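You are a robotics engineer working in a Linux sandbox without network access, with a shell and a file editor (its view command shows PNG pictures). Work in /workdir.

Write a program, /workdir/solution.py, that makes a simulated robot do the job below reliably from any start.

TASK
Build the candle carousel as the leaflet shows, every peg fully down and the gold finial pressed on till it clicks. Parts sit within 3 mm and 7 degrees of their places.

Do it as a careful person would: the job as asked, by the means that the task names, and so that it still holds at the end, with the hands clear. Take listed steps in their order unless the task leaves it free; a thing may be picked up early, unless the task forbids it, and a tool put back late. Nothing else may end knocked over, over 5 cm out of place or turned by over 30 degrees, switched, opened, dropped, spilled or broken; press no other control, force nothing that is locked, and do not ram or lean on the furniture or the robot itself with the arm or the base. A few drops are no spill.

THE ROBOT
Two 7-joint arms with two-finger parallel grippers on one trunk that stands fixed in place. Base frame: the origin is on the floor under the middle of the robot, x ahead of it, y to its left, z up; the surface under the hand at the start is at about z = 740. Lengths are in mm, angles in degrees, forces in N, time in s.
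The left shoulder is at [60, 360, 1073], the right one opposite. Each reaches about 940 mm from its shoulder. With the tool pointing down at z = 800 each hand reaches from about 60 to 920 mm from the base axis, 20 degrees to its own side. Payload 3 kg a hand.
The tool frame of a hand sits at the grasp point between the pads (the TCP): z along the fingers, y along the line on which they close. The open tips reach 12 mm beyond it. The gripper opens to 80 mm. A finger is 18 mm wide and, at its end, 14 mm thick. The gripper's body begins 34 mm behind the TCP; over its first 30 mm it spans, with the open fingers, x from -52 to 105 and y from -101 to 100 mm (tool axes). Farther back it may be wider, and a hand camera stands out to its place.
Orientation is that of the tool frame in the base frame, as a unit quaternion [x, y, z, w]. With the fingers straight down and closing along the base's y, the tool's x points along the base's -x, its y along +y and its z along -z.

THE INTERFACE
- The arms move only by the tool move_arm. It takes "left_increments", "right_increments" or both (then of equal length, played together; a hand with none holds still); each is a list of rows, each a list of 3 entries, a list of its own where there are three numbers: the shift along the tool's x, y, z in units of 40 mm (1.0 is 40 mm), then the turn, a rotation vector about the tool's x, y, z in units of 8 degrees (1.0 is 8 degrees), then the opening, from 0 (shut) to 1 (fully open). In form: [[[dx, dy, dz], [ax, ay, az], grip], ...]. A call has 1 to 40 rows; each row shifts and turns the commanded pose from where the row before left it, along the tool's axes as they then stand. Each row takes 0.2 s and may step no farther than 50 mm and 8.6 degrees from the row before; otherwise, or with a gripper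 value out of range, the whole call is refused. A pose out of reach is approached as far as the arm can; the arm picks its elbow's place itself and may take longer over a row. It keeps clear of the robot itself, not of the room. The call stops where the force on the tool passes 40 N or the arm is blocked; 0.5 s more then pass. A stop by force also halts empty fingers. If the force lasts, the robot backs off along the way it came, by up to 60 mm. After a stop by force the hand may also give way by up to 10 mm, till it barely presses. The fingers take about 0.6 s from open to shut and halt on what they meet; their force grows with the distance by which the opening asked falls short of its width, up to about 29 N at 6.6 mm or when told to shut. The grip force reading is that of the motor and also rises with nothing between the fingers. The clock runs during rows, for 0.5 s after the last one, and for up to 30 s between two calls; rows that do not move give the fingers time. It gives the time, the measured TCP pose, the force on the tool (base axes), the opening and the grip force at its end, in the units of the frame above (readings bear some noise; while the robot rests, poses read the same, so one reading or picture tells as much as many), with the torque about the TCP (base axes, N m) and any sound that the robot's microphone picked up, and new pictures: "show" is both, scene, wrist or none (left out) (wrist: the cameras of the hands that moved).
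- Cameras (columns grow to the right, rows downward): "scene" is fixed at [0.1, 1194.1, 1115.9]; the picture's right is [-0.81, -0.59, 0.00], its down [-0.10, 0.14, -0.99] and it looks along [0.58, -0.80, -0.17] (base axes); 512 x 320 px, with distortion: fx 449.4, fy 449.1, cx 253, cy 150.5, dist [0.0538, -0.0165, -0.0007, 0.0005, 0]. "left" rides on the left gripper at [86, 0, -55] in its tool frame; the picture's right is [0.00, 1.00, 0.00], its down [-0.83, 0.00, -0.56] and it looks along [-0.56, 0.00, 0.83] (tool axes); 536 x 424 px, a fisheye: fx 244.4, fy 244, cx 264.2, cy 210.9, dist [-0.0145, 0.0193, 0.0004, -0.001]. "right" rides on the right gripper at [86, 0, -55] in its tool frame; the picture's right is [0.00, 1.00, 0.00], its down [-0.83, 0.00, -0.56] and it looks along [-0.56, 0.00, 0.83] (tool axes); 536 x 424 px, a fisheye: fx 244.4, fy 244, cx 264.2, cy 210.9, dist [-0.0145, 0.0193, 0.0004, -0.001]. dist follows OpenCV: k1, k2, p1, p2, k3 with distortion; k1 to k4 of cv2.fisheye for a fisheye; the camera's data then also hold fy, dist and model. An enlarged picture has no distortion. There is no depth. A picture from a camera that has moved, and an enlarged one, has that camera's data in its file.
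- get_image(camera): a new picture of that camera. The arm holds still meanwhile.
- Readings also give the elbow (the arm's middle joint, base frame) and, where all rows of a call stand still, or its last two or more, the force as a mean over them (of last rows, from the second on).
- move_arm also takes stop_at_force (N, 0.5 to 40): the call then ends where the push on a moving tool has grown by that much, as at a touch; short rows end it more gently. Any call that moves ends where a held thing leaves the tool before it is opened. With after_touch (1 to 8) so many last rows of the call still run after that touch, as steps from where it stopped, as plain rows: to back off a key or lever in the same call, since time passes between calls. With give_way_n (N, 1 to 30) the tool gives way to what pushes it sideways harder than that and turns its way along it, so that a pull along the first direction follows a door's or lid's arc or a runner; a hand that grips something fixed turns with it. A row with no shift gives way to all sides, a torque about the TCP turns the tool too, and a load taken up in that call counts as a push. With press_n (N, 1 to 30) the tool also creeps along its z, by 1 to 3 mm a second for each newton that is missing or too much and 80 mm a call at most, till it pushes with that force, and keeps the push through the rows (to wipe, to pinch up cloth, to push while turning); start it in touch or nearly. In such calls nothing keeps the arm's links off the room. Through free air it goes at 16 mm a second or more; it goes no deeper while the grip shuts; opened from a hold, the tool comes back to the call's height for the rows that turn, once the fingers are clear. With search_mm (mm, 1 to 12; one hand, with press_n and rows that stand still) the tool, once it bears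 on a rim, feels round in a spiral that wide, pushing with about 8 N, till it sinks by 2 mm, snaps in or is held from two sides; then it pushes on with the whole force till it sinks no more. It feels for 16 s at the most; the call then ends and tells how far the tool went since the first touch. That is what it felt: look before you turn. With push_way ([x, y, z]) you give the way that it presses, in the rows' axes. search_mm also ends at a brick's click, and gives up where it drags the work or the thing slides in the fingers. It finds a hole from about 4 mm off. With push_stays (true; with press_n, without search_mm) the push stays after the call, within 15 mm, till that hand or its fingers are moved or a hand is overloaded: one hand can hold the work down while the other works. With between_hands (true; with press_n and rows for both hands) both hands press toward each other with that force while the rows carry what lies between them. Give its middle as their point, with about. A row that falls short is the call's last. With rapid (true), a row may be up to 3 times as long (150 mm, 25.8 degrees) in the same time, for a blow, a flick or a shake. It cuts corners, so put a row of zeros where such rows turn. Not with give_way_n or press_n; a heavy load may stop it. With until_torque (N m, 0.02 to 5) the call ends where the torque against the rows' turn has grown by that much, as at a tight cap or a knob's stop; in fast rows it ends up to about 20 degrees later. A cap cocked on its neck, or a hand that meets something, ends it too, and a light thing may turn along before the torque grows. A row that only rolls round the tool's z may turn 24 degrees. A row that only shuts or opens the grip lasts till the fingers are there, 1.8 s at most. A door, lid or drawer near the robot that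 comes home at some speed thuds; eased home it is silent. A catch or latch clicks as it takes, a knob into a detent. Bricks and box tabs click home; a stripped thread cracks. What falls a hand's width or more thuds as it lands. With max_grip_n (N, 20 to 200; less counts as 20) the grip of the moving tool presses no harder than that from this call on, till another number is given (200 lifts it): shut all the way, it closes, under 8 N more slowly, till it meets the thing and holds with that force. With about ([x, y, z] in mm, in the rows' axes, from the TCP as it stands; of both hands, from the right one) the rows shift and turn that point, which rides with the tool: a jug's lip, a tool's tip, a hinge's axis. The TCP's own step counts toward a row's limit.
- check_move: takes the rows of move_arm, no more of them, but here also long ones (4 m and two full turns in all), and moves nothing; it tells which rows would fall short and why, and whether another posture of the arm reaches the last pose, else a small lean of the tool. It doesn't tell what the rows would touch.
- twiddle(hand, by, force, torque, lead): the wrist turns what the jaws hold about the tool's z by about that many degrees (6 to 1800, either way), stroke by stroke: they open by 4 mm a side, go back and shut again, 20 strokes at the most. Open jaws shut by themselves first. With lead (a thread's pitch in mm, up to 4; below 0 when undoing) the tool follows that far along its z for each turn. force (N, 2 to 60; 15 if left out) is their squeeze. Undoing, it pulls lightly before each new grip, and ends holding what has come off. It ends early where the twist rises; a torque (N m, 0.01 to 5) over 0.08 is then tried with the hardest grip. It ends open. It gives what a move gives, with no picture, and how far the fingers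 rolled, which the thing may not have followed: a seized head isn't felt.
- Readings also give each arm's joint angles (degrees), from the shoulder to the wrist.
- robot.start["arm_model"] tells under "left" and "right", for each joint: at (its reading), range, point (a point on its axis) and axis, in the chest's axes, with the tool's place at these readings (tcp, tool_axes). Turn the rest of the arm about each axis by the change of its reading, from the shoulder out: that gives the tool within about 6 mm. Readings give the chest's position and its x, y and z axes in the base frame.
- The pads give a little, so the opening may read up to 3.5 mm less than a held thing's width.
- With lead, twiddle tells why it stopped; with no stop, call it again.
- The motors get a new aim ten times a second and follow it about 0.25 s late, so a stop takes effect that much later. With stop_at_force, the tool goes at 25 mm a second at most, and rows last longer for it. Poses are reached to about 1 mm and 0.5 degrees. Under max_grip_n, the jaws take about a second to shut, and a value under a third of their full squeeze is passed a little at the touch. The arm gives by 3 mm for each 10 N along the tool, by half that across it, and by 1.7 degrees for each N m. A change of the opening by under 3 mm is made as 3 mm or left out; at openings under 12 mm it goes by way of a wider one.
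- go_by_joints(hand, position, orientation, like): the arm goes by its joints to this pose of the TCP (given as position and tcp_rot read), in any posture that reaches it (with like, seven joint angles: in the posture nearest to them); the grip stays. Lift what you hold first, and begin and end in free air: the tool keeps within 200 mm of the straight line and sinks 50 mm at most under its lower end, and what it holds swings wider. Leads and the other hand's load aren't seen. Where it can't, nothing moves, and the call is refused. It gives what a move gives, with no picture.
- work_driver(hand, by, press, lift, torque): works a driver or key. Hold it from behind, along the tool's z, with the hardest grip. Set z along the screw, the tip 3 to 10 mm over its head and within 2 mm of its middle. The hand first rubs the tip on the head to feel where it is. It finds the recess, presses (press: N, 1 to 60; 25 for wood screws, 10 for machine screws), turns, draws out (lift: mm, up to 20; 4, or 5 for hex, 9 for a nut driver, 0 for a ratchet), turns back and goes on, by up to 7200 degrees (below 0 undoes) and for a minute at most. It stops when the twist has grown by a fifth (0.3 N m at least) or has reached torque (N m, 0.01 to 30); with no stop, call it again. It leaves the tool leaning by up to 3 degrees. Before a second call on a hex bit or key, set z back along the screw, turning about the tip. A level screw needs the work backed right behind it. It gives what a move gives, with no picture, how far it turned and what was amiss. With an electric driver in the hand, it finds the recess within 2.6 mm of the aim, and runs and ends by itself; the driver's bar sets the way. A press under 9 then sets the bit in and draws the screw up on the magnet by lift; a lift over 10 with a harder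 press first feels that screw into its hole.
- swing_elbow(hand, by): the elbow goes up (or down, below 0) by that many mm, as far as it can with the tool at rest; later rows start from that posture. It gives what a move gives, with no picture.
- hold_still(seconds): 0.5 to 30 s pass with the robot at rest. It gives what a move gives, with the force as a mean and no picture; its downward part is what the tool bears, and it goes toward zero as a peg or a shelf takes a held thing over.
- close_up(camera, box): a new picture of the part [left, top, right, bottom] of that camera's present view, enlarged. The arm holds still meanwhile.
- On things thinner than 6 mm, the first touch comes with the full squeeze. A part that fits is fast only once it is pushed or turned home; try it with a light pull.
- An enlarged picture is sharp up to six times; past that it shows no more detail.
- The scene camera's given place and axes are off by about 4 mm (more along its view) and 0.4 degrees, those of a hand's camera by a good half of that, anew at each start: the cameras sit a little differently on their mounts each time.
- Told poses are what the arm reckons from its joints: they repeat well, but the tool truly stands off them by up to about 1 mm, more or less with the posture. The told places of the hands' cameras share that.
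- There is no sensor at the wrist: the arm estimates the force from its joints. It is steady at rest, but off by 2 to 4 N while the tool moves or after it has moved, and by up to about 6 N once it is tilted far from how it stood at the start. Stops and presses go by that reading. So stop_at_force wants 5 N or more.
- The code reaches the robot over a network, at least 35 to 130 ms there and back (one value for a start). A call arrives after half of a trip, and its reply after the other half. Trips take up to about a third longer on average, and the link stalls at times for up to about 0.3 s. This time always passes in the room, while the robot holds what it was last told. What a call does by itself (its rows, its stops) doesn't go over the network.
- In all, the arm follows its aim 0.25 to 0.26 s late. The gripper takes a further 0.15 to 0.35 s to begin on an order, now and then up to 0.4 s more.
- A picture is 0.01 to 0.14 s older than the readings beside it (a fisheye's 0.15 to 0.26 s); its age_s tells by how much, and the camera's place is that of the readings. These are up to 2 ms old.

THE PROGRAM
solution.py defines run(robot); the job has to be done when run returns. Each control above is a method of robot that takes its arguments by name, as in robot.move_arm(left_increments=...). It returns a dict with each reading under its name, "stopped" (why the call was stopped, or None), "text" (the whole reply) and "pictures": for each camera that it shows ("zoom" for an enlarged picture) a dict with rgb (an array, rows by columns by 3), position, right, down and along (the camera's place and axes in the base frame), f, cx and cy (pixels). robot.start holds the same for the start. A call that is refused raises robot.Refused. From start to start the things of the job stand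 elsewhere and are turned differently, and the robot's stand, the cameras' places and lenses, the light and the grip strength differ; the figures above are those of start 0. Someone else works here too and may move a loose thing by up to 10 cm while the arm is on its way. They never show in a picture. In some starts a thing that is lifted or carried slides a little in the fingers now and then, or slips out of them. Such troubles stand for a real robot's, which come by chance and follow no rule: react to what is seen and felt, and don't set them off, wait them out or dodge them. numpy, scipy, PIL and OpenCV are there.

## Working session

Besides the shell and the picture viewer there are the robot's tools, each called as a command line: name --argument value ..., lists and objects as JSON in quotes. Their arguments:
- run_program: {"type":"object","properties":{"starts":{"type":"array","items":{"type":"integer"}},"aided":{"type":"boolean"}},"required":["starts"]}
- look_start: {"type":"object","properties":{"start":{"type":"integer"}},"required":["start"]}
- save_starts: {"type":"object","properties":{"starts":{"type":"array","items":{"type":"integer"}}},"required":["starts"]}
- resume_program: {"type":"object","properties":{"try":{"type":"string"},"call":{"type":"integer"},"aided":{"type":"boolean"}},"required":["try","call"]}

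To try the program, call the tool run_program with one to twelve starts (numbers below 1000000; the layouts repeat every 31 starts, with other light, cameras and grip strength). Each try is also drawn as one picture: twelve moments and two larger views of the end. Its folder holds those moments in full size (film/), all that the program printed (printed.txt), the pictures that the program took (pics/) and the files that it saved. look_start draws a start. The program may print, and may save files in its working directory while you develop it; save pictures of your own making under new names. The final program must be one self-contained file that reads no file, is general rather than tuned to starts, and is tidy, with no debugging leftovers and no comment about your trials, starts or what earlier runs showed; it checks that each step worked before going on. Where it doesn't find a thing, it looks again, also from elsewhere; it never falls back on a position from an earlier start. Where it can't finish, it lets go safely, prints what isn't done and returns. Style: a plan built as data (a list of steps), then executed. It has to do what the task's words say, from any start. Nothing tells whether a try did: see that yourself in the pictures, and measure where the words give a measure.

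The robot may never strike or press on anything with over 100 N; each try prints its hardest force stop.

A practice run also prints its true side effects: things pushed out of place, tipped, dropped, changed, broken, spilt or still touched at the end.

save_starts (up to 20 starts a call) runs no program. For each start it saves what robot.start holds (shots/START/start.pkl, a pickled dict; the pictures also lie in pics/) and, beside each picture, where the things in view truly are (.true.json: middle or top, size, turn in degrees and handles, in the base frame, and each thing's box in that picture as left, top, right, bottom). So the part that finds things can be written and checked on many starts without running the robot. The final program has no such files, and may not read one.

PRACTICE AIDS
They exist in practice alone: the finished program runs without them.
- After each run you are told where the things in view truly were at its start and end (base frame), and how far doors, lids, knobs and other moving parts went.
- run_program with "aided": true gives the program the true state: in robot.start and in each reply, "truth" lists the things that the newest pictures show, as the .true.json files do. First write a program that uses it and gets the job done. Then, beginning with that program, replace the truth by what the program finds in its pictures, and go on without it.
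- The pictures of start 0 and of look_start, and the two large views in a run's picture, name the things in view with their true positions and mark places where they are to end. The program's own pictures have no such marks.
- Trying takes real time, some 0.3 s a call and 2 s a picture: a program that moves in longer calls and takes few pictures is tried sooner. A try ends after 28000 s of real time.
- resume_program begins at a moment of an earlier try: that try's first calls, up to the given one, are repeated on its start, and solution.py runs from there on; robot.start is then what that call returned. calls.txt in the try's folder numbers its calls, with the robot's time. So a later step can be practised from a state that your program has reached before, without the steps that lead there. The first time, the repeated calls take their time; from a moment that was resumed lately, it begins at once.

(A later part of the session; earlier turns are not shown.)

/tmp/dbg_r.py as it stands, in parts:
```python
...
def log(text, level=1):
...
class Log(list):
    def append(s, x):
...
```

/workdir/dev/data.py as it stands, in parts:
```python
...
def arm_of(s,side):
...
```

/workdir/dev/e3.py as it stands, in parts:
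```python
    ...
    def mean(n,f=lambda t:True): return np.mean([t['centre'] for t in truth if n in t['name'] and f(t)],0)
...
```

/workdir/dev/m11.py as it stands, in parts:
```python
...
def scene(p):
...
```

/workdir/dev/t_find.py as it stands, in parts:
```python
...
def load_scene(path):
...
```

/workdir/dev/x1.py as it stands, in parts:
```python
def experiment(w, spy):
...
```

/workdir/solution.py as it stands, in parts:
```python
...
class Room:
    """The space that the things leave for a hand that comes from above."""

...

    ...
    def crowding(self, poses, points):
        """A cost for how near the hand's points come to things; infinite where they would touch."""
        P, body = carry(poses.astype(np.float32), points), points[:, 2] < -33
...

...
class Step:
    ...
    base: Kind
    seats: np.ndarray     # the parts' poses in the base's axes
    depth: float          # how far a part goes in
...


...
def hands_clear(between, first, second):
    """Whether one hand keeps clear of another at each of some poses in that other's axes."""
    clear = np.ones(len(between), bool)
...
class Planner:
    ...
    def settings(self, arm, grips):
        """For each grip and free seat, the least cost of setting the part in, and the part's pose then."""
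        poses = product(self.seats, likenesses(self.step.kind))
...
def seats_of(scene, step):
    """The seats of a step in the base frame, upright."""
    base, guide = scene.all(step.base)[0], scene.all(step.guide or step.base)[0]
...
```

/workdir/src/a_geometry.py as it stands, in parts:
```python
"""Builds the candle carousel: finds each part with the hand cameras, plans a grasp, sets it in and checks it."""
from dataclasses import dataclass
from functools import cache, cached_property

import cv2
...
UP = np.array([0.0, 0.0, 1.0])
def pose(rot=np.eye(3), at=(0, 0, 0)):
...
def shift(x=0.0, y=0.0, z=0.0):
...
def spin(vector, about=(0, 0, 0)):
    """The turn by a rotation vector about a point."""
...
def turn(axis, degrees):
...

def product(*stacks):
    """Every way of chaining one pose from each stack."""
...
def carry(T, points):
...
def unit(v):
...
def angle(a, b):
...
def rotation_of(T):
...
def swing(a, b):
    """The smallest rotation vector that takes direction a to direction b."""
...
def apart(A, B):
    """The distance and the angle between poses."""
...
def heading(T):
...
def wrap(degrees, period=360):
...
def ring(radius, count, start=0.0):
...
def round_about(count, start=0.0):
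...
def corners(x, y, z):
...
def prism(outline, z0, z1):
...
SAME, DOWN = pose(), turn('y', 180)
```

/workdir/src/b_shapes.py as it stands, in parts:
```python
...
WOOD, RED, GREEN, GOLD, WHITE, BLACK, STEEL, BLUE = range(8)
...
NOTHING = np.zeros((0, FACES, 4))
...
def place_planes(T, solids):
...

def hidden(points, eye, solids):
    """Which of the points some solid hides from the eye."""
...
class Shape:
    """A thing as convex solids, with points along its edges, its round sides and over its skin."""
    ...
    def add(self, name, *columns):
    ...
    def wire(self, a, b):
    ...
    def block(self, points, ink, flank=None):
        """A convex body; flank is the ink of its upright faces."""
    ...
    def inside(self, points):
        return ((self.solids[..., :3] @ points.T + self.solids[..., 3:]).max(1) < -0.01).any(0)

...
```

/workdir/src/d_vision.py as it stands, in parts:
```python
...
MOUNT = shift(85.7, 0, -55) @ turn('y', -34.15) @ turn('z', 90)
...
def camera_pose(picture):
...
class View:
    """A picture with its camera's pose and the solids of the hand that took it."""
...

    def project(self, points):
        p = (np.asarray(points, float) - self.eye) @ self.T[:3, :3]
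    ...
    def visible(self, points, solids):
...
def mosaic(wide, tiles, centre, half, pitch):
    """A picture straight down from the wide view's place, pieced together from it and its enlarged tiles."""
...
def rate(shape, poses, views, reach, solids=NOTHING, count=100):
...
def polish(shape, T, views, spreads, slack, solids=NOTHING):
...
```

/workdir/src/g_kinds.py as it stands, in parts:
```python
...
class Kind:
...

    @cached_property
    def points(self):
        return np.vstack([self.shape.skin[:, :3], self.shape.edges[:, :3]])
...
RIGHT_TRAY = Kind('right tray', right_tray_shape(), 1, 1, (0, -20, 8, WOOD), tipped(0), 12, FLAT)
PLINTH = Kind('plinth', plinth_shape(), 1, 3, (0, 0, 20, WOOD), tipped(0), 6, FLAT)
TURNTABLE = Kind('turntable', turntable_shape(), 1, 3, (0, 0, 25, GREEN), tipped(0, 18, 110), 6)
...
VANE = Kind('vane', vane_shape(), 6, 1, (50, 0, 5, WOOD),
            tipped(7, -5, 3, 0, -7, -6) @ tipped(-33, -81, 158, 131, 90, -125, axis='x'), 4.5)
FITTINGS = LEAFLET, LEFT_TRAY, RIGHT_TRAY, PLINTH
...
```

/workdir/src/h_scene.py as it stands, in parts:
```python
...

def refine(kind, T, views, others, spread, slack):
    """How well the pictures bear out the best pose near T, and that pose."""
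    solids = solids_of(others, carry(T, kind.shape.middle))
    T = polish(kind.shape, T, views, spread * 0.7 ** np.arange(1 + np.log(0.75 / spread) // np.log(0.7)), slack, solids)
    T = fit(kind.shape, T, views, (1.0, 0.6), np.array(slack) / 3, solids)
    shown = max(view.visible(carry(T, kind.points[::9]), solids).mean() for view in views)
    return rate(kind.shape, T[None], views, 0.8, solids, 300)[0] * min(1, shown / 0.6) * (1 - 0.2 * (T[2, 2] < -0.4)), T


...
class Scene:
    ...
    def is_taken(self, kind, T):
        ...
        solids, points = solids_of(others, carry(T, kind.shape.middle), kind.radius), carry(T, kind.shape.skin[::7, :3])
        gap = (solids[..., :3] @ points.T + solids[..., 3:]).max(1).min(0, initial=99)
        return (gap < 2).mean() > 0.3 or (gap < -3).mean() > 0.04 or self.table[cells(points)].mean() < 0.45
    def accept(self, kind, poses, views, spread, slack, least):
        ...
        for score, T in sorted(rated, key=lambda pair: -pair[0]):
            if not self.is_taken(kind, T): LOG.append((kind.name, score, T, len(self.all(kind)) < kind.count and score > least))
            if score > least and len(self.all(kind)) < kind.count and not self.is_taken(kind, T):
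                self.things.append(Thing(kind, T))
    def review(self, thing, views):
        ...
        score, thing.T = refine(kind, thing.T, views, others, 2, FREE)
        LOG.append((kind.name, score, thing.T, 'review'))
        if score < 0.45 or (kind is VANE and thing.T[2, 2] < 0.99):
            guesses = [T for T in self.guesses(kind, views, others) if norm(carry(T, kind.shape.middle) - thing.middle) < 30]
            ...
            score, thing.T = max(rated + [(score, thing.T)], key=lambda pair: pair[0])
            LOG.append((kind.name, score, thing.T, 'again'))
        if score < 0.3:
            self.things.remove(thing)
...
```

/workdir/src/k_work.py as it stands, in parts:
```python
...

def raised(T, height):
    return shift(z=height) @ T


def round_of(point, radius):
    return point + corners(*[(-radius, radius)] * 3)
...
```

View /workdir/view/a.png

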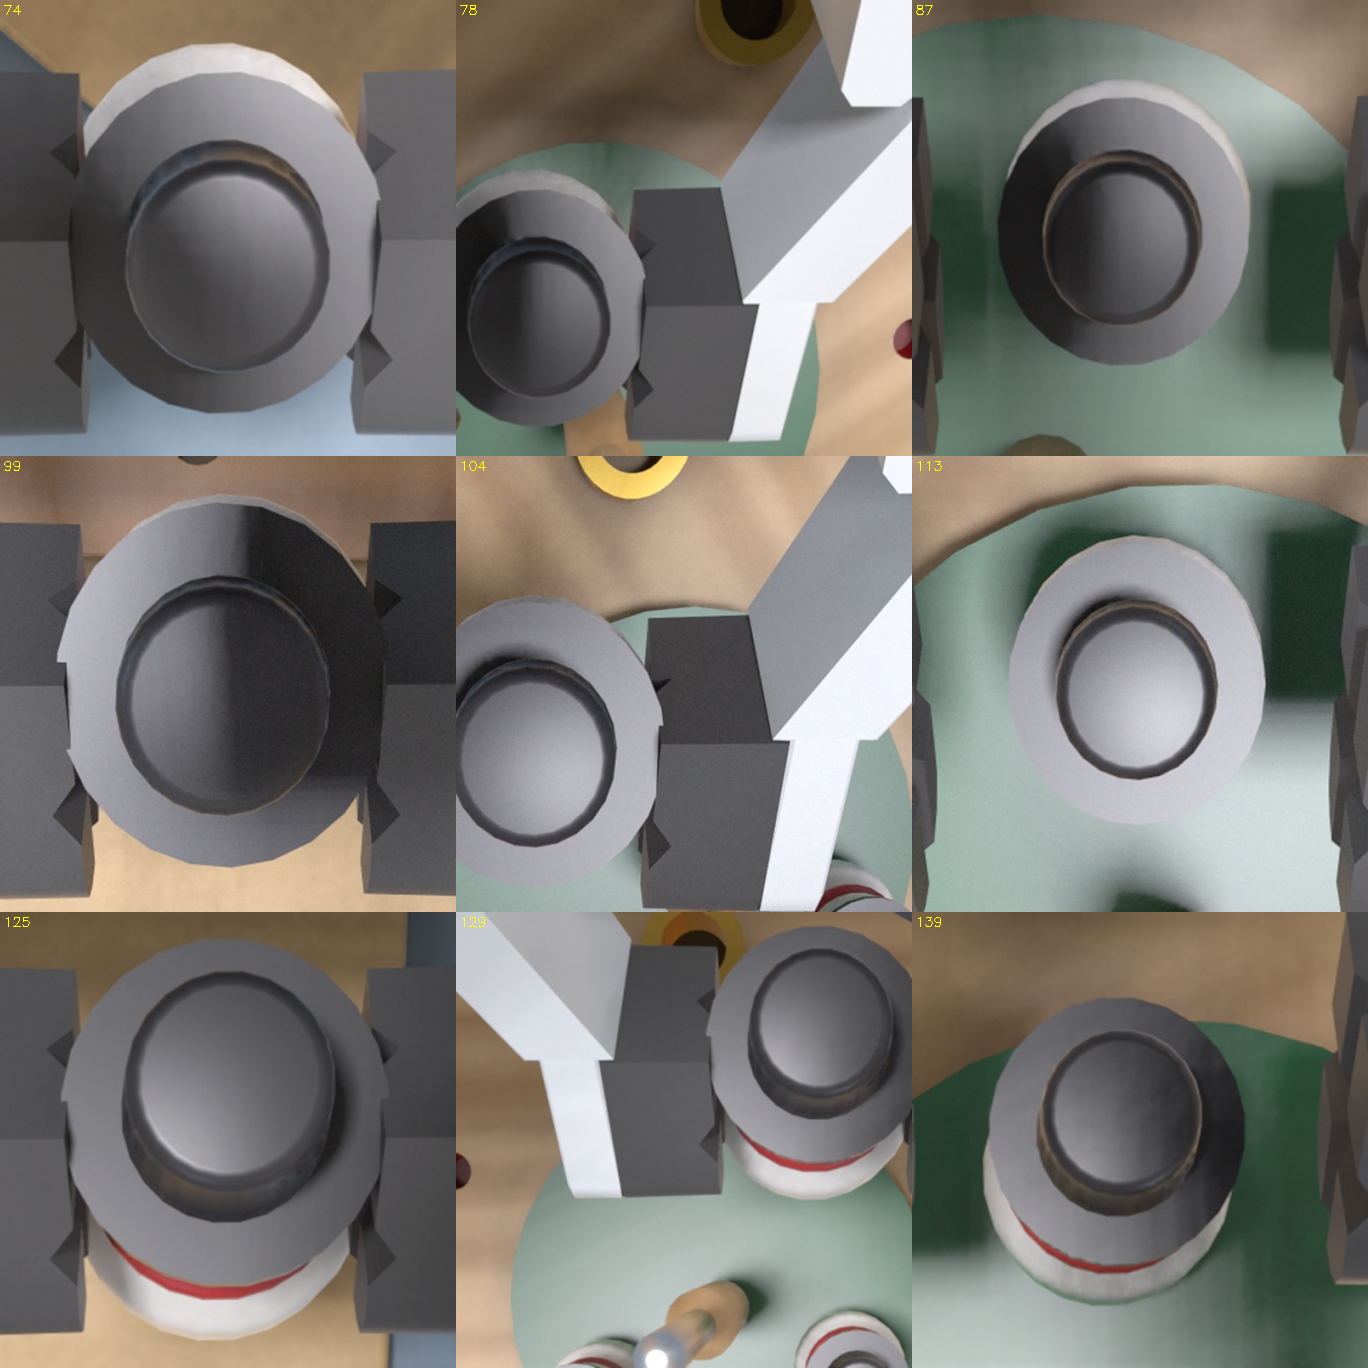

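```bash
cd /workdir
cat > src/e_hand.py <<'E'


# ---------------------------------------------------------------- the hand

CAMERA = Shape(4).block(np.vstack([corners((25,), (-14, 14), (-105, -80)), corners((80, 108), (-15, 15), (-80, -45))]), BLACK)


def pads_shape(width):
    """The finger pads, with those edges that the hand's own camera sees sharply."""
    shape = Shape(0.5)
    for side in (-1, 1):
        shape.box(0, side * (width / 2 + 4.5), 8.5, 3.5, -4.6, 9.1, BLACK)
    shape.edges = shape.edges[:0]
    for ends in (((-9, 1, -5.1), (-9, 8, -5.1)), ((9, 1, 9.65), (9, 8.5, 9.65)),
                 ((9, 9.28, -4.6), (9, 9.28, 9.1)), ((-8.5, 8.24, -5.1), (8, 8.24, -5.1))):
        for side in (-1, 1):
            shape.wire(*[(x, side * (width / 2 + y), z) for x, y, z in ends])
    return shape


@cache
def hand_shape(width):
    """The hand and wrist in the tool frame, with the fingers (the first four solids) that far apart."""
    shape, w = Shape(3), width / 2
    for side in (-1, 1):
        shape.block(corners((-9, 9), (side * w, side * (w + 14.5)), (-7, 12)), BLACK)
        shape.block(np.vstack([corners((-9, 9), (side * (w + 8), side * (w + 15)), (-3,)),
                               corners((-10.5, 10.5), (side * (w + 14), side * (w + 26)), (-20, -35))]), WHITE)
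    shape.step = 5
    shape.block(np.vstack([corners((-20, 20), (-101, 101), (-34,)), corners((-28, 28), (-101, 101), (-105,))]), WHITE)
    shape.box(-40, 0, 12, 17, -82, -41, BLACK).box(0, 0, 30, 88, -145, -105, WHITE)
    shape.block(prism(ring(57, 12), -270, -105), WHITE)
    return shape


@cache
def hand_points(width):
    """Points all over the hand and its camera."""
    points = np.vstack([rows[:, :3] for shape in (hand_shape(width), CAMERA) for rows in (shape.edges, shape.skin)])
    tips = corners((-9, 0, 9), [side * (width / 2 + y) for side in (-1, 1) for y in (0, 7, 14.5)], (12,))
    grain = np.where(points[:, 2:] > -30, 3, np.where(points[:, 2:] > -110, 7, 20))
    return np.vstack([tips, points[np.unique(np.hstack([points // grain, grain]), axis=0, return_index=True)[1]]])
E
cat > src/i_grips.py <<'E'


# ---------------------------------------------------------------- ways to hold the parts

# The tool's pose in the part's axes as the fingers begin to close, and once the part has come to rest in them.
GRIP = np.dtype([('tool', float, (4, 4)), ('held', float, (4, 4)), ('width', int), ('opening', int), ('cost', float)])
FLIPS = round_about(2)
ANY, STEEP = np.arange(-90, 91, 15), np.arange(-45, 46, 15)


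def across_axis(height, width, fold=0, cost=0.0, pitches=ANY, backs=(0, 3, 6), frame=SAME):
    """Grips across a turned part's axis; pitched ones are also drawn back from it, for a part that lies."""
    frames = turn('z', np.arange(0, 360 / fold if fold else 1, 15)) @ shift(z=height) @ frame
    return [(tool, tool, width, width + 10, cost + (back / 7) ** 2)
            for pitch in pitches for back in (backs if abs(pitch) >= 30 else backs[:1])
            for tool in frames @ shift(back * np.sign(pitch)) @ turn('y', pitch) @ DOWN @ shift(z=-2)]


def across_bar(frames, width, cost=0.0, rolls=(0,), backs=(0, 3, 6), pitches=STEEP):
    """Grips that close along a frame's y and come from its z; a rolled one lets the bar turn square as it closes."""
    grips = []
    for pitch, back, roll in combinations(pitches, backs, rolls):
        tails = shift(z=back) @ turn('y', pitch) @ DOWN @ shift(z=-2) @ FLIPS
        grips += [(tool, held, width, max(width + 10, 19) + abs(roll) // 4, cost + (back / 7) ** 2 + (roll / 13) ** 2)
                  for tool, held in zip(product(frames, turn('x', roll), tails), product(frames, tails))]
    return grips


def by_tenon():
    """Grips on the two ends of a vane's tenon, with the inner finger just clear of the bar."""
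    grips = []
    for pitch in ANY:
        c, s = np.cos(np.radians(pitch)), abs(np.sin(np.radians(pitch)))
        tcp = shift(np.sign(pitch) * max(0, 12 * s - 9 * c - 2.5), 0, 1.5 + 12 * c + 9 * s)
        tools = turn('x', 180) @ turn('z', 90) @ tcp @ turn('y', pitch) @ DOWN @ FLIPS
        grips += [(tool, tool, 10, 20, 1.5) for tool in tools]
    return grips


BLADE = shift(86, 0, 4.7) @ tipped(-60, 120, axis='x') @ shift(z=9)
FAMILIES = {
    PLINTH: [across_axis(31, 21, 1, 0, STEEP, (0,), SAME)],
    TURNTABLE: [across_axis(122, 6, 3, 0.3, STEEP, (0,)), across_axis(70, 12, 3, 0, ANY, (0,))],
    SNOWMAN: [across_axis(42, 19), across_axis(22, 23, cost=0.5),
              across_bar(shift(z=30) @ turn('x', 90), 60, 2, backs=(3, 6), pitches=(-15, 0, 15))],
    PILLAR: [across_axis(85, 17), across_axis(52, 17, cost=0.2)],
    CANDLE: [across_axis(43, 13), across_axis(30, 13, cost=0.3)],
    CANOPY: [across_bar(shift(44, 0, 6), 25, backs=(0, 3))],
    HUB: [across_axis(15, 56, 6, backs=(0,)), across_axis(9, 56, 6, 1, STEEP, (0,), DOWN)],
    FINIAL: [across_axis(25, 20)],
    VANE: [across_bar(shift([13, 18, 23], 0, 5), 9, 0, (0, -9, 9, -18, 18)),
           across_bar(shift(20, 0, 5) @ tipped(90, -90, 180, axis='x'), 10, 0.5, backs=(3, 6), pitches=(-30, 0, 30)),
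           across_bar(BLADE, 2, 0, (0, -10, 10, -20, 20), (0, 3), (-30, 0, 30)), by_tenon()]}


@cache
def grips_of(kind):
    """The grips on a kind of part in which only the pads touch it."""
    def is_clear(grip):
        solids = np.concatenate([hand_shape(int(grip['width'])).solids, CAMERA.solids])
        gaps = depths(solids, carry(inv(grip['held']), kind.points[::3])).min(1)
        return gaps[:4].min() > -0.7 and gaps[4:].min() > 4
    grips = np.array(sum(FAMILIES[kind], []), GRIP)
    return grips[[is_clear(grip) for grip in grips]]


def likenesses(kind):
    """The turns after which a part looks the same."""
    return round_about(kind.fold or 24)


def levelled(kind, T):
    """The same pose; a round part's is turned about its axis so that its y is level."""
    return T if kind.fold else T @ turn('z', np.degrees(np.arctan2(T[2, 1], T[2, 0])))
E
python3 - <<'E'
import re
def sub(p,a,b,n=1):
    s=open(p).read(); assert a in s,(p,a); open(p,'w').write(s.replace(a,b) if n==0 else s.replace(a,b,n))
sub('src/i_grips.py',"PLINTH: [across_axis(31, 21, 1, 0, STEEP, (0,), SAME)],","PLINTH: [across_bar(turn('z', 60) @ shift(74, 0, 31) @ round_about(24)[:12], 21, backs=(0,))],")
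sub('src/a_geometry.py',"from dataclasses import dataclass\nfrom functools import cache, cached_property\n","from copy import copy\nfrom dataclasses import dataclass\nfrom functools import cache, cached_property\nfrom itertools import product as combinations\n")
sub('src/b_shapes.py','''def hidden(points, eye, solids):''','''def depths(solids, points):
    """For each solid, about how far each point is outside it; negative inside."""
    return (solids[..., :3] @ points.T + solids[..., 3:]).max(1)


def hidden(points, eye, solids):''')
sub('src/b_shapes.py',"return ((self.solids[..., :3] @ points.T + self.solids[..., 3:]).max(1) < -0.01).any(0)","return (depths(self.solids, points) < -0.01).any(0)")
sub('src/b_shapes.py','''    @cached_property
    def middle(self):''','''    def include(self, other, T):
        """Adds another shape, upright at T."""
        R, edges, skin = T[:3, :3].T, other.edges, other.skin
        self.add('edges', carry(T, edges[:, :3]), *[edges[:, k:k + 3] @ R for k in (3, 6, 9)], edges[:, 12:])
        self.add('skin', carry(T, skin[:, :3]), skin[:, 3:6] @ R, skin[:, 6:])
        self.add('sides', carry(T, other.sides[:, :3]), other.sides[:, 3:])
        self.solids = np.concatenate([self.solids, place_planes(T, other.solids)])

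    @cached_property
    def middle(self):''')
sub('src/d_vision.py','''    def project(self, points):''','''    def within(self, frame):
        """The same view, told in the axes of another frame."""
        view = copy(self)
        view.T, view.hand = inv(frame) @ self.T, place_planes(inv(frame), self.hand)
        view.eye = view.T[:3, 3]
        return view

    def project(self, points):''')
open('src/d_vision.py','a').write('''

def locate(shape, T, views, solids, slack, wide, middle=None):
    """The score and the pose of a thing that should be within slack of T, but may have shifted by the wide slack."""
    found = []
    for start, bonus in ((T, 0.06), (polish(shape, T, views, (4, 3, 2, 1.4, 1, 0.7), wide, solids), 0)):
        P = fit(shape, start, views, (1.5, 1, 0.6, 0.4, 0.3)[not bonus:], slack, solids, middle=middle)
        found.append((rate(shape, P[None], views, 0.4, solids, 300)[0], bonus, P))
    return max(found, key=lambda row: row[0] + row[1])[::2]
''')
sub('src/g_kinds.py',"(0, 0, 20, WOOD), tipped(0), 6, FLAT)","(60, 35, 20, WOOD), tipped(0), 6, FLAT)")
sub('src/g_kinds.py',"tipped(7, -5, 3, 0, -7, -6) @ tipped(-33, -81, 158, 131, 90, -125, axis='x')","tipped(8, -5, 3, 0, -7, -6) @ tipped(-31, -81, 158, 131, 90, -125, axis='x')")
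E
cat > src/j_plan.py <<'E'


# ---------------------------------------------------------------- the plan

@dataclass(eq=False)
class Step:
    """One line of the leaflet: the parts of a kind go into their seats in a base."""
    kind: Kind
    base: Kind
    seats: np.ndarray    # the parts' poses in the base's axes
    depth: float         # how far a part goes in
    gap: float = 20      # the height over the hole from which the camera sees both
    push: float = 12     # the force that seats it (N)
    clicks: bool = False


def in_ring(radius, count, start, z):
    return round_about(count, start) @ shift(radius, 0, z)


PLAN = [Step(TURNTABLE, PLINTH, in_ring(0, 1, 0, 8), 12, gap=45),
        Step(SNOWMAN, TURNTABLE, in_ring(30, 3, 60, 15), 10),
        Step(PILLAR, PLINTH, in_ring(68, 3, 0, 8), 12),
        Step(CANDLE, PLINTH, in_ring(74, 3, 60, 20), 13),
        Step(CANOPY, PLINTH, in_ring(0, 1, 0, 100), 48, gap=30),
        Step(HUB, PLINTH, in_ring(0, 1, 30, 130), 18, gap=45),
        Step(FINIAL, HUB, in_ring(0, 1, 0, 24), 9, push=34, clicks=True),
        Step(VANE, HUB, in_ring(19, 6, 0, 24), 12)]


def seats_of(scene, step):
    """The seats of a step in the base frame, upright."""
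    base = scene.all(step.base)[0]
    return pose(at=(base.T @ step.seats)[:, :3, 3]) @ turn('z', heading(base.T) + heading(step.seats))


def free_seats(scene, step):
    built = scene.all(step.kind, state='built')
    return np.array([T for T in seats_of(scene, step) if all(norm((T - t.T)[:3, 3]) > 9 for t in built)])


# ---------------------------------------------------------------- choosing a grasp

class Room:
    """The space that the things leave for a hand that comes from above."""

    def __init__(self, things):
        maps = [relief(things)]
        for growth in (1, 2, 3, 4, 5):
            maps.append(cv2.dilate(maps[-1], disc(growth)))
        self.maps = np.stack(maps[1:])

    def rise(self, poses, points, level=-1):
        """How far the poses must rise for the points to pass over everything."""
        P = carry(poses, points)
        return (self.maps[level][cells(P)] - P[..., 2]).max()

    def crowding(self, poses, points):
        """A cost for how near the hand's points come to things; infinite where they would touch."""
        P, body = carry(poses.astype(np.float32), points.astype(np.float32)), points[:, 2] < -33
        (i, j), cost = cells(P), np.zeros(len(poses))
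        for level, price in ((2, 0.3), (1, 1.0), (0, np.inf)):
            margin = np.where(body, 4 + 3 * level, 0.7 + 0.8 * level)
            cost[(self.maps[level + 2 * body, i, j] + margin > P[..., 2]).any(1)] = price
        return cost

    def cost(self, arm, poses, grips, cost, around=None):
        """Adds to a cost that of each pose (one row for each grip); around also holds the part that is gripped."""
        tilt = angle(poses[..., :3, 2], -UP)
        cost = cost + np.maximum(arm.strain(poses), arm.strain(raised(poses, 50)))
        cost += np.where(tilt < 91, 0.6 * (tilt / 45) ** 2, np.inf)
        for failure in arm.failures:
            cost += 2 * (norm((poses - failure)[..., :3, :] / (0.4, 0.4, 0.4, 25), axis=(-2, -1)) < 1)
        wrist, forearm = arm.wrist(poses)
        for centre in (wrist, wrist + 120 * forearm):
            rim = centre[..., None, :] + np.vstack([prism(ring(65, 12), -45, -45)[:12], prism(ring(30, 6), -75, -75)[:6]])
            cost[(self.maps[-1][cells(rim)] > rim[..., 2]).any(-1)] = np.inf
        for width, opening in np.unique(grips[['width', 'opening']]).tolist():
            closed = hand_points(width)
            for room, points in ((self, closed[closed[:, 2] > -33]), (around or self, hand_points(opening))):
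                todo = np.isfinite(cost) & ((grips['width'] == width) & (grips['opening'] == opening))[:, None]
                batches = np.array_split(poses[todo], 1 + todo.sum() // 200)
                cost[todo] += np.concatenate([room.crowding(batch, points) for batch in batches])
        return cost


@dataclass(eq=False)
class Grasp:
    thing: Thing
    arm: Arm
    grip: np.void
    tool: np.ndarray
    seat: np.ndarray    # the seat that it is meant for


def hands_clear(between, first, second):
    """Whether one hand keeps clear of another at each of some poses in that other's axes."""
    clear = np.ones(len(between), bool)
    for fingers, gap in ((True, 6), (False, 18)):
        tree = cKDTree(first[(first[:, 2] > -33) == fingers])
        for back in (0, 20, 45):
            distance = tree.query(carry(between[clear] @ shift(z=-back), second), distance_upper_bound=35)[0]
            clear[clear] = (distance > gap + 12 * (second[:, 2] < -33)).all(1)
    return clear


def blindness(step, grip):
    """A cost for how badly the camera sees the mouth of the hole past the part and the fingers."""
    mouth, camera = (step.kind.points[:, 2].min() - step.gap) * UP, grip['held'] @ MOUNT
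    solids = np.concatenate([step.kind.shape.solids, place_planes(grip['held'], hand_shape(int(grip['width'])).solids)])
    sight = camera[:3, 3] - mouth
    slope = angle(sight, UP)
    unseen = hidden(mouth[None], camera[:3, 3], solids)[0] or angle(-sight, camera[:3, 2]) > 45
    return 4 * unseen + ((slope - np.clip(slope, 30, 75)) / 15) ** 2


TURNINGS = product(spin(np.array([(x, y, 0) for x in range(-90, 91, 15) for y in range(-45, 46, 15)])), round_about(24), DOWN)
ONE_PASS, DETOUR = 7, 11    # the costs of handing a vane over from its blade, and of any other change of grip


class Planner:
    """Weighs the ways to take the parts of a step and to set them in."""

    def __init__(self, scene, arms, step):
        self.scene, self.arms, self.step, self.room = scene, arms, step, Room(scene.but())
        self.grips, self.seats = grips_of(step.kind), free_seats(scene, step)
        self.onward = cache(self.onward)

    def settings(self, arm, grips):
        """For each grip and free seat, the least cost of setting the part in, and the part's pose then."""
        turns = likenesses(self.step.kind)
        tools = product(self.seats, turns)[None] @ grips['held'][:, None]
        own = np.array([blindness(self.step, grip) if grip['width'] > 5 else np.inf for grip in grips])
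        cost = self.room.cost(arm, tools, grips, own[:, None]).reshape(len(grips), len(self.seats), -1)
        return cost.min(2), self.seats @ turns[cost.argmin(2)]

    def onward(self, arm):
        """For each grip and free seat, the cost of getting a part that is held so into that seat."""
        _, first, index = np.unique(self.grips['held'].round(3) + 0.0, axis=0, return_index=True, return_inverse=True)
        cost = self.settings(arm, self.grips[first])[0][index.ravel()]
        return np.minimum(cost, np.where(self.grips['width'] < 3, ONE_PASS, DETOUR)[:, None])

    def takings(self, thing, last=None):
        """For each arm and grip, the least cost of taking the thing, and the tool's pose then."""
        others = self.scene.but(thing)
        room, around = Room(others), Room(others + [thing])
        tools = product(levelled(thing.kind, thing.T), likenesses(thing.kind))[None] @ self.grips['tool'][:, None]
        cost = np.array([room.cost(arm, tools, self.grips, self.grips['cost'][:, None], around) for arm in self.arms])
        if last:
            cost += np.minimum(apart(last.tool, tools)[1] / 40, 1.5)
            cost[int(last.arm is self.arms[0])] += 1.5
        return cost.min(2), tools[np.arange(len(tools)), cost.argmin(2)]

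    def choose(self, things, last=None):
        """The best grasp that leaves good seats for the other things; it keeps near the last one, if given."""
        taking, tools = map(np.array, zip(*[self.takings(thing, last) for thing in things]))
        total = taking[..., None] + np.array([self.onward(arm) for arm in self.arms])
        if last:
            total += 2 * (apart(self.seats, last.seat)[0] > 9)
        best = np.minimum(total.min((1, 2)), 30)
        t, s = min(zip(*linear_sum_assignment(best ** 2)), key=lambda pair: best[pair])
        a, g = np.unravel_index(total[t, ..., s].argmin(), taking[t].shape)
        return Grasp(things[t], self.arms[a], self.grips[g], tools[t, a, g], self.seats[s]) if best[t, s] < 30 else None

    def seat_for(self, arm, wanted):
        """The pose in which to set in the part that is held, in the wanted seat if that can be done."""
        (cost,), (poses,) = self.settings(arm, arm.hold[None])
        if cost.min() > DETOUR + 2:
            return None
        return poses[np.argmin(cost + 3 * (apart(poses, wanted)[0] > 9))]

    def handover(self, giver):
        """The giver's pose and the other hand's grip for passing a part on, if that brings it nearer to its seat."""
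        taker, turns = self.arms[giver is self.arms[0]], likenesses(self.step.kind)
        square = np.isclose(self.grips['tool'], self.grips['held']).all((1, 2))
        onward = self.onward(taker).min(1)
        cost = np.where(square & (onward < DETOUR), onward + self.grips['cost'], np.inf)
        own = np.vstack([hand_points(int(giver.hold[name])) for name in ('width', 'opening')])
        plinth = self.scene.all(PLINTH)[0].T[:3, 3]
        meetings = shift(plinth[0], plinth[1] - np.copysign(170, plinth[1] - giver.load.T[1, 3]), 1030) @ TURNINGS
        best = np.inf, None
        for g in np.argsort(cost)[:np.isfinite(cost).sum()]:
            if cost[g] + 1 > best[0]:
                break
            taken = self.grips[[g] * len(turns)]
            taken['tool'] = taken['held'] = turns @ taken['tool']
            between = inv(giver.hold['held']) @ taken['tool']
            for k in np.flatnonzero(hands_clear(between, own, hand_points(int(self.grips[g]['opening'])))):
                tools = meetings @ between[k]
                facing = unit(tools[:, :3, 2] - meetings[:, :3, 2])[:, 1] * giver.sign
                total = cost[g] + 4 * (1 - facing) + np.where((facing > 0.6) & (tools[:, 2, 2] < 0.1), 0, np.inf)
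                for arm, poses in ((giver, meetings), (taker, tools)):
                    total += np.maximum(arm.strain(poses), arm.strain(poses @ shift(z=-100))) + (1 + poses[:, 2, 2]) ** 2
                if total.min() < best[0]:
                    best = total.min(), (meetings[total.argmin()], taken[k])
        return best[1]

    def spots(self, arm, kind, count=3):
        """Flat places within easy reach, well away from anything tall."""
        heights = self.room.maps[0]
        level = cv2.morphologyEx(heights, cv2.MORPH_GRADIENT, np.ones((3, 3))) < 1
        flat = cv2.distanceTransform(np.uint8(level & (heights < TABLE + 10)) & cv2.erode(self.scene.table, disc(35)), cv2.DIST_L2, 5)
        free = cv2.distanceTransform(np.uint8(heights < TABLE + 35), cv2.DIST_L2, 5)
        places = np.mgrid[0:CELLS[0]:10, 0:CELLS[1]:10].reshape(2, -1).T + CORNER
        at = cells(places)
        merit = (np.minimum(flat[at], kind.radius + 30) + 0.3 * np.minimum(free[at], 150)
                 - 0.2 * np.maximum(norm(places - arm.shoulder[:2], axis=1) - 580, 0) - 1000 * (flat[at] < kind.radius))
        spots = []
        while len(spots) < count and merit.max() > -500:
            spots.append([*places[merit.argmax()], heights[at][merit.argmax()]])
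            merit[norm(places - spots[-1][:2], axis=1) < 90] = -1000
        return np.reshape(spots, (-1, 3))

    def layings(self, arm):
        """Poses in which the part that is held can be laid down, the easiest for the hand first."""
        kind, poses = arm.load.kind, []
        for rest in kind.rests[1:] if kind.fold == 0 else kind.rests:
            middle, low = carry(rest, kind.shape.middle), carry(rest, kind.points)[:, 2].min()
            lying = shift(-middle[0], -middle[1], -low) @ rest
            poses.append(product(pose(at=self.spots(arm, kind)), round_about(8), lying))
        poses = np.concatenate(poses)[:, None] @ likenesses(kind)
        cost = self.room.cost(arm, raised(poses, 2) @ arm.hold['held'], arm.hold[None].repeat(len(poses)), 0)
        poses, cost = poses[np.arange(len(poses)), cost.argmin(1)], cost.min(1)
        order = np.argsort(cost)[:np.isfinite(cost).sum()]
        return poses[order], cost[order]

    def best_laying(self, arm):
        """The pose in which to lay down the part that is held, so as to take it again in a better grip."""
        poses, cost = (column[:16] for column in self.layings(arm))
        onward = np.array([self.onward(a).min(1) for a in self.arms])
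        later = [min(30, (self.takings(Thing(arm.load.kind, T))[0] + onward).min()) for T in poses]
        return poses[np.argmin(cost + later)] if len(poses) else None
E
python3 - <<'E'
def sub(p,a,b,n=1):
    s=open(p).read(); assert a in s,(p,a); open(p,'w').write(s.replace(a,b) if n==0 else s.replace(a,b,n))
sub('src/a_geometry.py','''def product(*stacks):''','''def raised(T, height):
    return shift(z=height) @ T


def product(*stacks):''')
sub('src/j_plan.py',"for rest in kind.rests[1:] if kind.fold == 0 else kind.rests:","for rest in kind.rests[-1:] if kind.fold == 0 else kind.rests[:2]:")
E
cat > src/f_arm.py <<'E'


# ---------------------------------------------------------------- the arms

UPPER_ARM, FOREARM, WRIST_OFFSET, HAND_LENGTH = 326.6, 392.8, 88, 207
LONGEST = 714    # the distance from shoulder to wrist that is not to be passed


class Trouble(Exception):
    """A step did not go as it should."""


def across(v, axis):
    return v - axis * np.sum(v * axis, -1, keepdims=True)


class Arm:
    """One arm: its reach, its moves, its fingers and its camera."""

    def __init__(self, robot, side):
        self.robot, self.side, self.reading = robot, side, robot.start
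        self.sign = 1 if side == 'left' else -1
        chest = pose(np.transpose(robot.start['chest axes']), robot.start['chest position'])
        self.shoulder = carry(chest, robot.start['arm_model'][side]['point'][0])
        self.lens, self.mount, self.opening = robot.start['pictures'][side], MOUNT, self.width()
        self.aim = self.told()               # the pose that the arm has last been told to hold
        self.load, self.hold = None, None    # the thing in the fingers, and the grip on it
        self.failures = []                   # poses at which something went wrong
        self.heard = ''

    def read(self, name):
        return np.array(self.reading[f'{self.side}_{name}'], float)

    def told(self):
        return pose(Rotation.from_quat(self.read('tcp_rot')).as_matrix(), self.read('position'))

    def width(self):
        return float(self.read('width'))

    # Reach

    def wrist(self, T):
        """With the elbow up: the place of the wrist, and the way from there along the forearm."""
        z = T[..., :3, 2]
        back = T[..., :3, 3] - HAND_LENGTH * z
        forearm = self.shoulder - back
        for _ in range(3):
            inward = self.shoulder - back - WRIST_OFFSET * unit(across(forearm, z))
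            span = norm(inward, axis=-1, keepdims=True)
            rise = np.arccos(np.clip((FOREARM ** 2 + span ** 2 - UPPER_ARM ** 2) / (2 * FOREARM * span), -1, 1)) + 0.2
            forearm = np.cos(rise) * unit(inward) + np.sin(rise) * unit(across(UP, unit(inward)))
        return self.shoulder - inward, forearm

    def posture(self, T):
        """The wrist's distance from the shoulder, its bend, and the winding of the last joint."""
        wrist, forearm = self.wrist(T)
        x, y = np.sum(forearm * T[..., :3, 0], -1), np.sum(forearm * T[..., :3, 1], -1)
        winding = wrap(np.degrees(np.arctan2(y, x)) + 45 * self.sign) - 45 * self.sign
        return norm(wrist - self.shoulder, axis=-1), angle(-forearm, T[..., :3, 2]), winding

    def strain(self, T):
        """How near the poses are to the arm's limits; infinite beyond them."""
        span, bend, winding = self.posture(T)
        nearness = np.stack([(span - LONGEST) / 50 + 1, (400 - span) / 110, (50 - bend) / 35, (bend - 115) / 35,
                             (np.abs(winding + 45 * self.sign) - 100) / 55])
        return np.where(nearness.max(0) < 1, 1.5 * np.sum(np.maximum(nearness, 0) ** 2, 0), np.inf)

    def drawn_in(self, T):
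        """The poses, drawn toward the shoulder where the arm is too short for them."""
        inward = self.shoulder - self.wrist(T)[0]
        return pose(at=unit(inward) * np.maximum(norm(inward, axis=-1, keepdims=True) - LONGEST - 2, 0)) @ T

    # Moves

    def split(self, T):
        """A pose as position, lean and a yaw that is counted the way the last joint winds."""
        lean, out = swing(-UP, T[:3, 2]), T[:3, 3] - self.shoulder
        near = np.degrees(np.arctan2(out[1], out[0])) + self.posture(T)[2]
        return np.array([*T[:3, 3], *lean, near + wrap(heading(spin(-lean) @ T @ DOWN) - near)])

    def line(self, start, end, pace=45.0):
        """Poses from start to end, a row's length apart."""
        a, b = self.split(start), self.split(end)
        if apart(start, end)[1] < 20:
            b[6] = a[6] + wrap(b[6] - a[6])
        count = int(np.ceil(max(norm((b - a)[:3]) / pace, norm((b - a)[3:]) / min(pace, 7.5), 1)))
        v = a + (b - a) * np.linspace(0, 1, count + 1)[1:, None]
        return pose(at=v[:, :3]) @ spin(v[:, 3:6]) @ turn('z', v[:, 6]) @ DOWN

    def path(self, stops, pace=45.0):
        return np.concatenate([self.line(a, b, pace) for a, b in zip([self.aim, *stops], stops)])

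    def rows(self, path):
        steps = inv(np.concatenate([[self.aim], path[:-1]])) @ path
        grip = float(np.clip(self.opening / 80, 0, 1))
        rows = [[(step[:3, 3] / 40).tolist(), (rotation_of(step) / 8).tolist(), grip] for step in steps]
        return {f'{self.side}_increments': rows}

    def reaches(self, *stops):
        path = self.path(stops)
        reply = self.robot.check_move(**self.rows(path[::-1 - (len(path) - 1) // 40][::-1]))
        if 'fall short' in reply['text']: LOG.append(('   ' + reply['text'][:260], 0, stops[-1], 'reach'))  #DEV
        return 'fall short' not in reply['text']

    def note(self, reply, T):
        """Takes in the reply to a move to T; tells whether the tool got there."""
        self.reading, self.heard = reply, self.heard + str(reply.get('heard', ''))
        miss = inv(T) @ self.told()
        arrived = not reply['stopped'] and norm(miss[:3, 3]) < 5 and norm(rotation_of(miss)) < 4
        self.aim = T @ pose(at=miss[:3, 3] / 4) @ spin(rotation_of(miss) / 4) if arrived else self.told()
        if self.load and self.width() < max(0.4 * self.hold['width'], self.hold['width'] - 12):
            self.load.state, self.load.T, self.load = 'lost', self.told(), None
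            raise Trouble(f'a part slipped out of the {self.side} hand')
        return arrived

    def go(self, *stops, pace=45.0, **options):
        """Moves through the poses; tells whether it got to the last one."""
        path = self.path(stops, pace)
        parts = [path[first:first + 40] for first in range(0, len(path), 40)]
        return all(self.note(self.robot.move_arm(**self.rows(part), **options), part[-1]) for part in parts)

    def swing_to(self, T):
        """Goes to a pose by the joints, in a plain elbow-up posture; tells whether it got there."""
        out = T[:3, 3] - self.shoulder
        span, bend, winding = self.posture(T)
        like = [np.degrees(np.arctan2(out[1], out[0])), (span - 480) / 4, 0, 140 - (span - 400) / 3, 0, 180 - bend, winding]
        try:
            reply = self.robot.go_by_joints(hand=self.side, position=T[:3, 3].tolist(), like=[float(q) for q in like],
                                            orientation=Rotation.from_matrix(T[:3, :3]).as_quat().tolist())
        except self.robot.Refused:
            return False
        arrived = self.note(reply, T)
        self.aim = self.told()
        return arrived

    def lower(self, level, force, pace=2.0):
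        """Goes straight down to a level, or till it bears on something with that force; gives the level it got to."""
        for _ in range(4):
            before = self.told()[2, 3]
            if self.go(raised(self.aim, level - self.aim[2, 3]), pace=pace, stop_at_force=force):
                break
            if before - self.told()[2, 3] < 0.8:
                break
        return self.told()[2, 3]

    def fingers(self, opening):
        self.opening = opening
        self.go(self.aim)

    def points(self):
        """Points all over the hand and what it holds, in the tool's axes."""
        load = [carry(inv(self.hold['held']), self.load.kind.points[::4])] if self.load else []
        return np.vstack([hand_points(round(self.width())), *load])

    # The camera

    def seen(self, picture):
        tool = camera_pose(picture) @ inv(MOUNT)
        return View(picture, tool @ self.mount, place_planes(tool, hand_shape(round(self.width())).solids), tool)

    def view(self):
        return self.seen(self.robot.get_image(camera=self.side)['pictures'][self.side])

    def zoom(self, points):
        """An enlarged picture that takes in the points."""
        wide = View(self.lens, self.told() @ self.mount)
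        uv = np.clip(wide.project(points), 0, wide.size)
        middle, half = (uv.min(0) + uv.max(0)) / 2, np.maximum(np.ptp(uv, axis=0) / 2, 30)
        box = np.clip([middle - half, middle + half + 1], 0, wide.size).astype(int).ravel().tolist()
        return self.seen(self.robot.close_up(camera=self.side, box=box)['pictures']['zoom'])

    def station(self, centre, distance):
        """A pose from which the camera looks down on a point, past the fingers."""
        stands = pose(at=centre) @ turn('y', np.arange(15, -45, -5)) @ DOWN
        stands = stands @ shift(*(distance * np.array([0.31, 0, -0.95]) - MOUNT[:3, 3]))
        return self.drawn_in(stands[np.argmin(np.minimum(self.strain(stands), 9) + 0.07 * np.arange(len(stands)))])

    def calibrate(self):
        """Finds how the camera truly sits, from the finger pads in its picture, if they show well."""
        self.fingers(44)
        width = self.width()
        pads, view = pads_shape(width), self.zoom(carry(self.told(), corners((-14, 14), (-38, 38), (-12, 14))))
        view.hand = NOTHING
        T = polish(pads, view.tool, [view], (4, 3, 2, 1, 0.5), (4, 4, 4, 0.01, 0.01, 0.01))
        T = fit(pads, T, [view], (0.6, 0.4, 0.2, 0.15, 0.15), (4, 4, 4, 0.1, 0.1, 0.15))
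        self.fingers(80)
        LOG.append(('pads', rate(pads, T[None], [view], 0.25)[0], inv(view.tool) @ T, 'calibrate'))  #DEV
        if rate(pads, T[None], [view], 0.25)[0] > 0.6:
            self.mount = inv(T) @ view.T

    def sheet(self, centre, half):
        """A sharp picture of the square of table round a point."""
        quarters = [corners((-15 * i, half * i), (-15 * j, half * j), (0,)) for i in (-1, 1) for j in (-1, 1)]
        tiles = quarters if half > 150 else [np.vstack(quarters)]
        return mosaic(self.view(), [self.zoom(centre + tile) for tile in tiles], centre, half, 0.6)
E
cat > dev/t_plan.py <<'E'
exec(open('dev/t_find.py').read().split("if __name__")[0])
def simulate(sc,arms,s):
    pl=sc.all(PLINTH)[0]
    p=pl.T[:2,3]; mid=np.mean([t.T[1,3] for t in sc.all(LEFT_TRAY,RIGHT_TRAY)]); y=np.clip(0,mid-50,mid+50); pl.T[:2,3]=min(p[0],60+np.sqrt(720**2-(360+abs(y))**2)),y
    line=f'{s} {pl.T[:2,3].round()}:'; t0=time.time()
    for step in PLAN:
        line+=f' | {step.kind.name[:4]}'; n=0
        while things:=sc.all(step.kind,state='loose'):
            P=Planner(sc,arms,step); G=P.choose(things); seat=None; n+=1
            if G and n<step.kind.count+4:
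                t=G.thing; arm=G.arm; arm.load,arm.hold,t.state=t,G.grip.copy(),'held'
                line+=f' {arm.side[0]}{angle(G.tool[:3,2],-UP):.0f}'+(f'w{G.grip["width"]}' if step.kind in (VANE,SNOWMAN) else '')+(f'r{apart(G.grip["tool"],G.grip["held"])[1]:.0f}' if apart(G.grip["tool"],G.grip["held"])[1]>1 else '')+('^' if step.kind is VANE and t.T[2,2]<.99 else '')
                P=Planner(sc,arms,step)
                for _ in range(3):
                    seat=P.seat_for(arm,G.seat)
                    if seat is not None:
                        line+=f'/{angle((seat@arm.hold["held"])[:3,2],-UP):.0f}'+('B' if blindness(step,arm.hold)>1 else ''); break
                    way=P.handover(arm)
                    if way is None: break
                    arm.load=None; arm=arms[arm is arms[0]]; arm.load,arm.hold=t,way[1]; line+=f'>H{way[1]["width"]}'
                if seat is None:
                    T=P.best_laying(arm); arm.load=None
                    if T is not None:
                        line+=f'>L{T[:2,3].round()}'; t.T,t.state=T,'loose'; continue
                    line+='>STUCK'; seat=P.seats[0]
                arm.load=None
            else:
                t=things[0]; seat=P.seats[0]; line+=f' NONE{t.middle.round()}t{angle(t.T[:3,2],UP):.0f}'
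            t.T=seat; t.state='built'
    print(line,f'{time.time()-t0:.0f}s',flush=True)
if __name__=='__main__':
  for s in map(int,sys.argv[1:]):
    simulate(load_scene(f'/tmp/scene{s}.pkl'),[arm_of(s,k) for k in ('left','right')],s)
E
python3 - <<'E'
def sub(p,a,b,n=1):
    s=open(p).read(); assert a in s,(p,a); open(p,'w').write(s.replace(a,b) if n==0 else s.replace(a,b,n))
p='/workdir/src/h_scene.py'
sub(p,'''def refine(kind, T, views, others, spread, slack):
    """How well the pictures bear out the best pose near T, and that pose."""
    solids = solids_of(others, carry(T, kind.shape.middle))
    T = polish(kind.shape, T, views, spread * 0.7 ** np.arange(1 + np.log(0.75 / spread) // np.log(0.7)), slack, solids)
    T = fit(kind.shape, T, views, (1.0, 0.6), np.array(slack) / 3, solids)
    shown = max(view.visible(carry(T, kind.points[::9]), solids).mean() for view in views)
    return rate(kind.shape, T[None], views, 0.8, solids, 300)[0] * min(1, shown / 0.6) * (1 - 0.2 * (T[2, 2] < -0.4)), T
''','''def surfaced(kind, T, eye, others):
    """The pose, brought toward the eye if it is sunk into the table or a tray."""
    points, floor = carry(T, kind.points), TABLE
    for tray in others:
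        if tray.kind in (LEFT_TRAY, RIGHT_TRAY) and kind not in FITTINGS:
            floor = floor + 8 * (np.abs(carry(inv(tray.T), points)[:, :2]) < (146, 126)).all(1)
    way = eye - points.mean(0)
    return pose(at=way / max(way[2], 0.5 * norm(way)) * max(0, (floor - 1 - points[:, 2]).max())) @ T


def refine(kind, T, views, others, spread, slack):
    """How well the pictures bear out the best pose near T, and that pose."""
    solids = solids_of(others, carry(T, kind.shape.middle))
    T = polish(kind.shape, T, views, spread * 0.7 ** np.arange(1 + np.log(0.75 / spread) // np.log(0.7)), slack, solids)
    T = fit(kind.shape, T, views, (1.0, 0.6), np.array(slack) / 3, solids)
    shown = max(view.visible(carry(T, kind.points[::9]), solids).mean() for view in views)
    score = rate(kind.shape, T[None], views, 0.8, solids, 300)[0] * min(1, shown / 0.6) * (1 - 0.2 * (T[2, 2] < -0.4))
    return score, surfaced(kind, T, np.mean([view.eye for view in views], 0), others)
''')
sub(p,"gap = (solids[..., :3] @ points.T + solids[..., 3:]).max(1).min(0, initial=99)","gap = depths(solids, points).min(0, initial=99)")
sub(p,"len(self.all(kind)) < kind.count and score > least))\n","len(self.all(kind)) < kind.count and score > least))  #DEV\n")
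sub(p,"'review'))\n","'review'))  #DEV\n"); sub(p,"'again'))\n","'again'))  #DEV\n"); sub(p,"LOG=[]","LOG=[]  #DEV")
E
rm -f /tmp/fit*.pkl; export OMP_NUM_THREADS=1; (python3 dev/t_find.py view/a.png 0 1 2 4 6 10 > /tmp/f1.txt 2>&1 &  python3 dev/t_find.py view/b.png 11 18 21 23 27 29 > /tmp/f2.txt 2>&1; wait); cat /tmp/f1.txt /tmp/f2.txt | cut -c1-330
```

```text
0: turn 64|1 hub 80|0 pill 53 50 38|0 cano 71|0 fini 50|0 snow 50 46 45|15 cand 64 59 55|0 vane 66 63 62 58 47 61|32  rolls [(-19, -14)]
1: turn 62|0 hub 79|0 pill 57 43 42|0 cano 70|0 fini 47|15 snow 54 52 48|19 cand 52 49 45|0 vane 67 66 66 63 54 68|27  rolls [(-30, -8)]
2: turn 54|1 hub 80|0 pill 48 40 26|0 cano 56|0 fini 60|15 snow 37 37 36|17 cand 52 52 47|0 vane 72 62 59 58 64 57|29  rolls [(-84, 4), (-24, -5)]
4: turn 66|1 hub 80|0 pill 58 42 41|0 cano 70|0 fini 51|35 snow 60 54 47|23 cand 63 60 55|0 vane 68 67 66 65 55 58|36  rolls [(-23, -9)]
6: turn 70|2 hub 75|0 pill 55 49 43|0 cano 75|0 fini 46|17 snow 58 55 54|20 cand 53 48 46|0 vane 67 65 57 65 59 50|32  rolls [(-73, -1), (-26, -13), (-35, -13)]
10: turn 66|1 hub 81|0 pill 35 35 27|0 cano 74|0 fini 66|2 snow 53 47 35|19 cand 61 58 52|0 vane 67 63 63 62 64 60|31  rolls [(-28, -13), (-80, 5)]
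11: turn 74|2 hub 84|0 pill 59 58 47|0 cano 79|0 fini 67|12 snow 50 48 46|18 cand 55 46 45|0 vane 66 65 65 55 71 56|32  !vane[855.0, -270.0, 763.0] t3 e=6,1 rolls [(-10, -7), (-77, 1)]
18: turn 75|13 hub 76|0 pill 47 35 23|0 cano 69|0 fini 58|25 snow 54 40 32|25 cand 61 61 54|0 vane 67 66 57 54 63 58|56  !vane[861.0, -442.0, 750.0] t80 e=220,76 rolls [(-38, -1), (-29, -12)]
21: turn 78|2 hub 80|0 pill 55 42 34|0 cano 72|0 fini 62|0 snow 59 53 44|17 cand 60 53 51|0 vane 70 64 63 60 56 46|37  rolls [(-78, 1), (-32, -13), (-27, -17)]
23: turn 77|3 hub 69|0 pill 59 54 49|0 cano 74|0 fini 49|29 snow 47 47 38|14 cand 47 44 35|0 vane 67 63 59 52 63 51|51  !vane[555.0, -255.0, 751.0] t125 e=8,69 rolls [(-27, -13), (-56, 0)]
27: turn 79|1 hub 79|0 pill 48 37 34|0 cano 64|0 fini 44|0 snow 60 57 43|18 cand 57 54 53|0 vane 61 58 48 68 51 35|25  rolls [(-28, -3), (-83, 5), (-31, -4)]
29: turn 76|3 hub 79|0 pill 62 38 32|0 cano 58|0 fini 61|0 snow 55 54 50|20 cand 66 61 59|0 vane 68 66 66 66 64 54|0  rolls []
```

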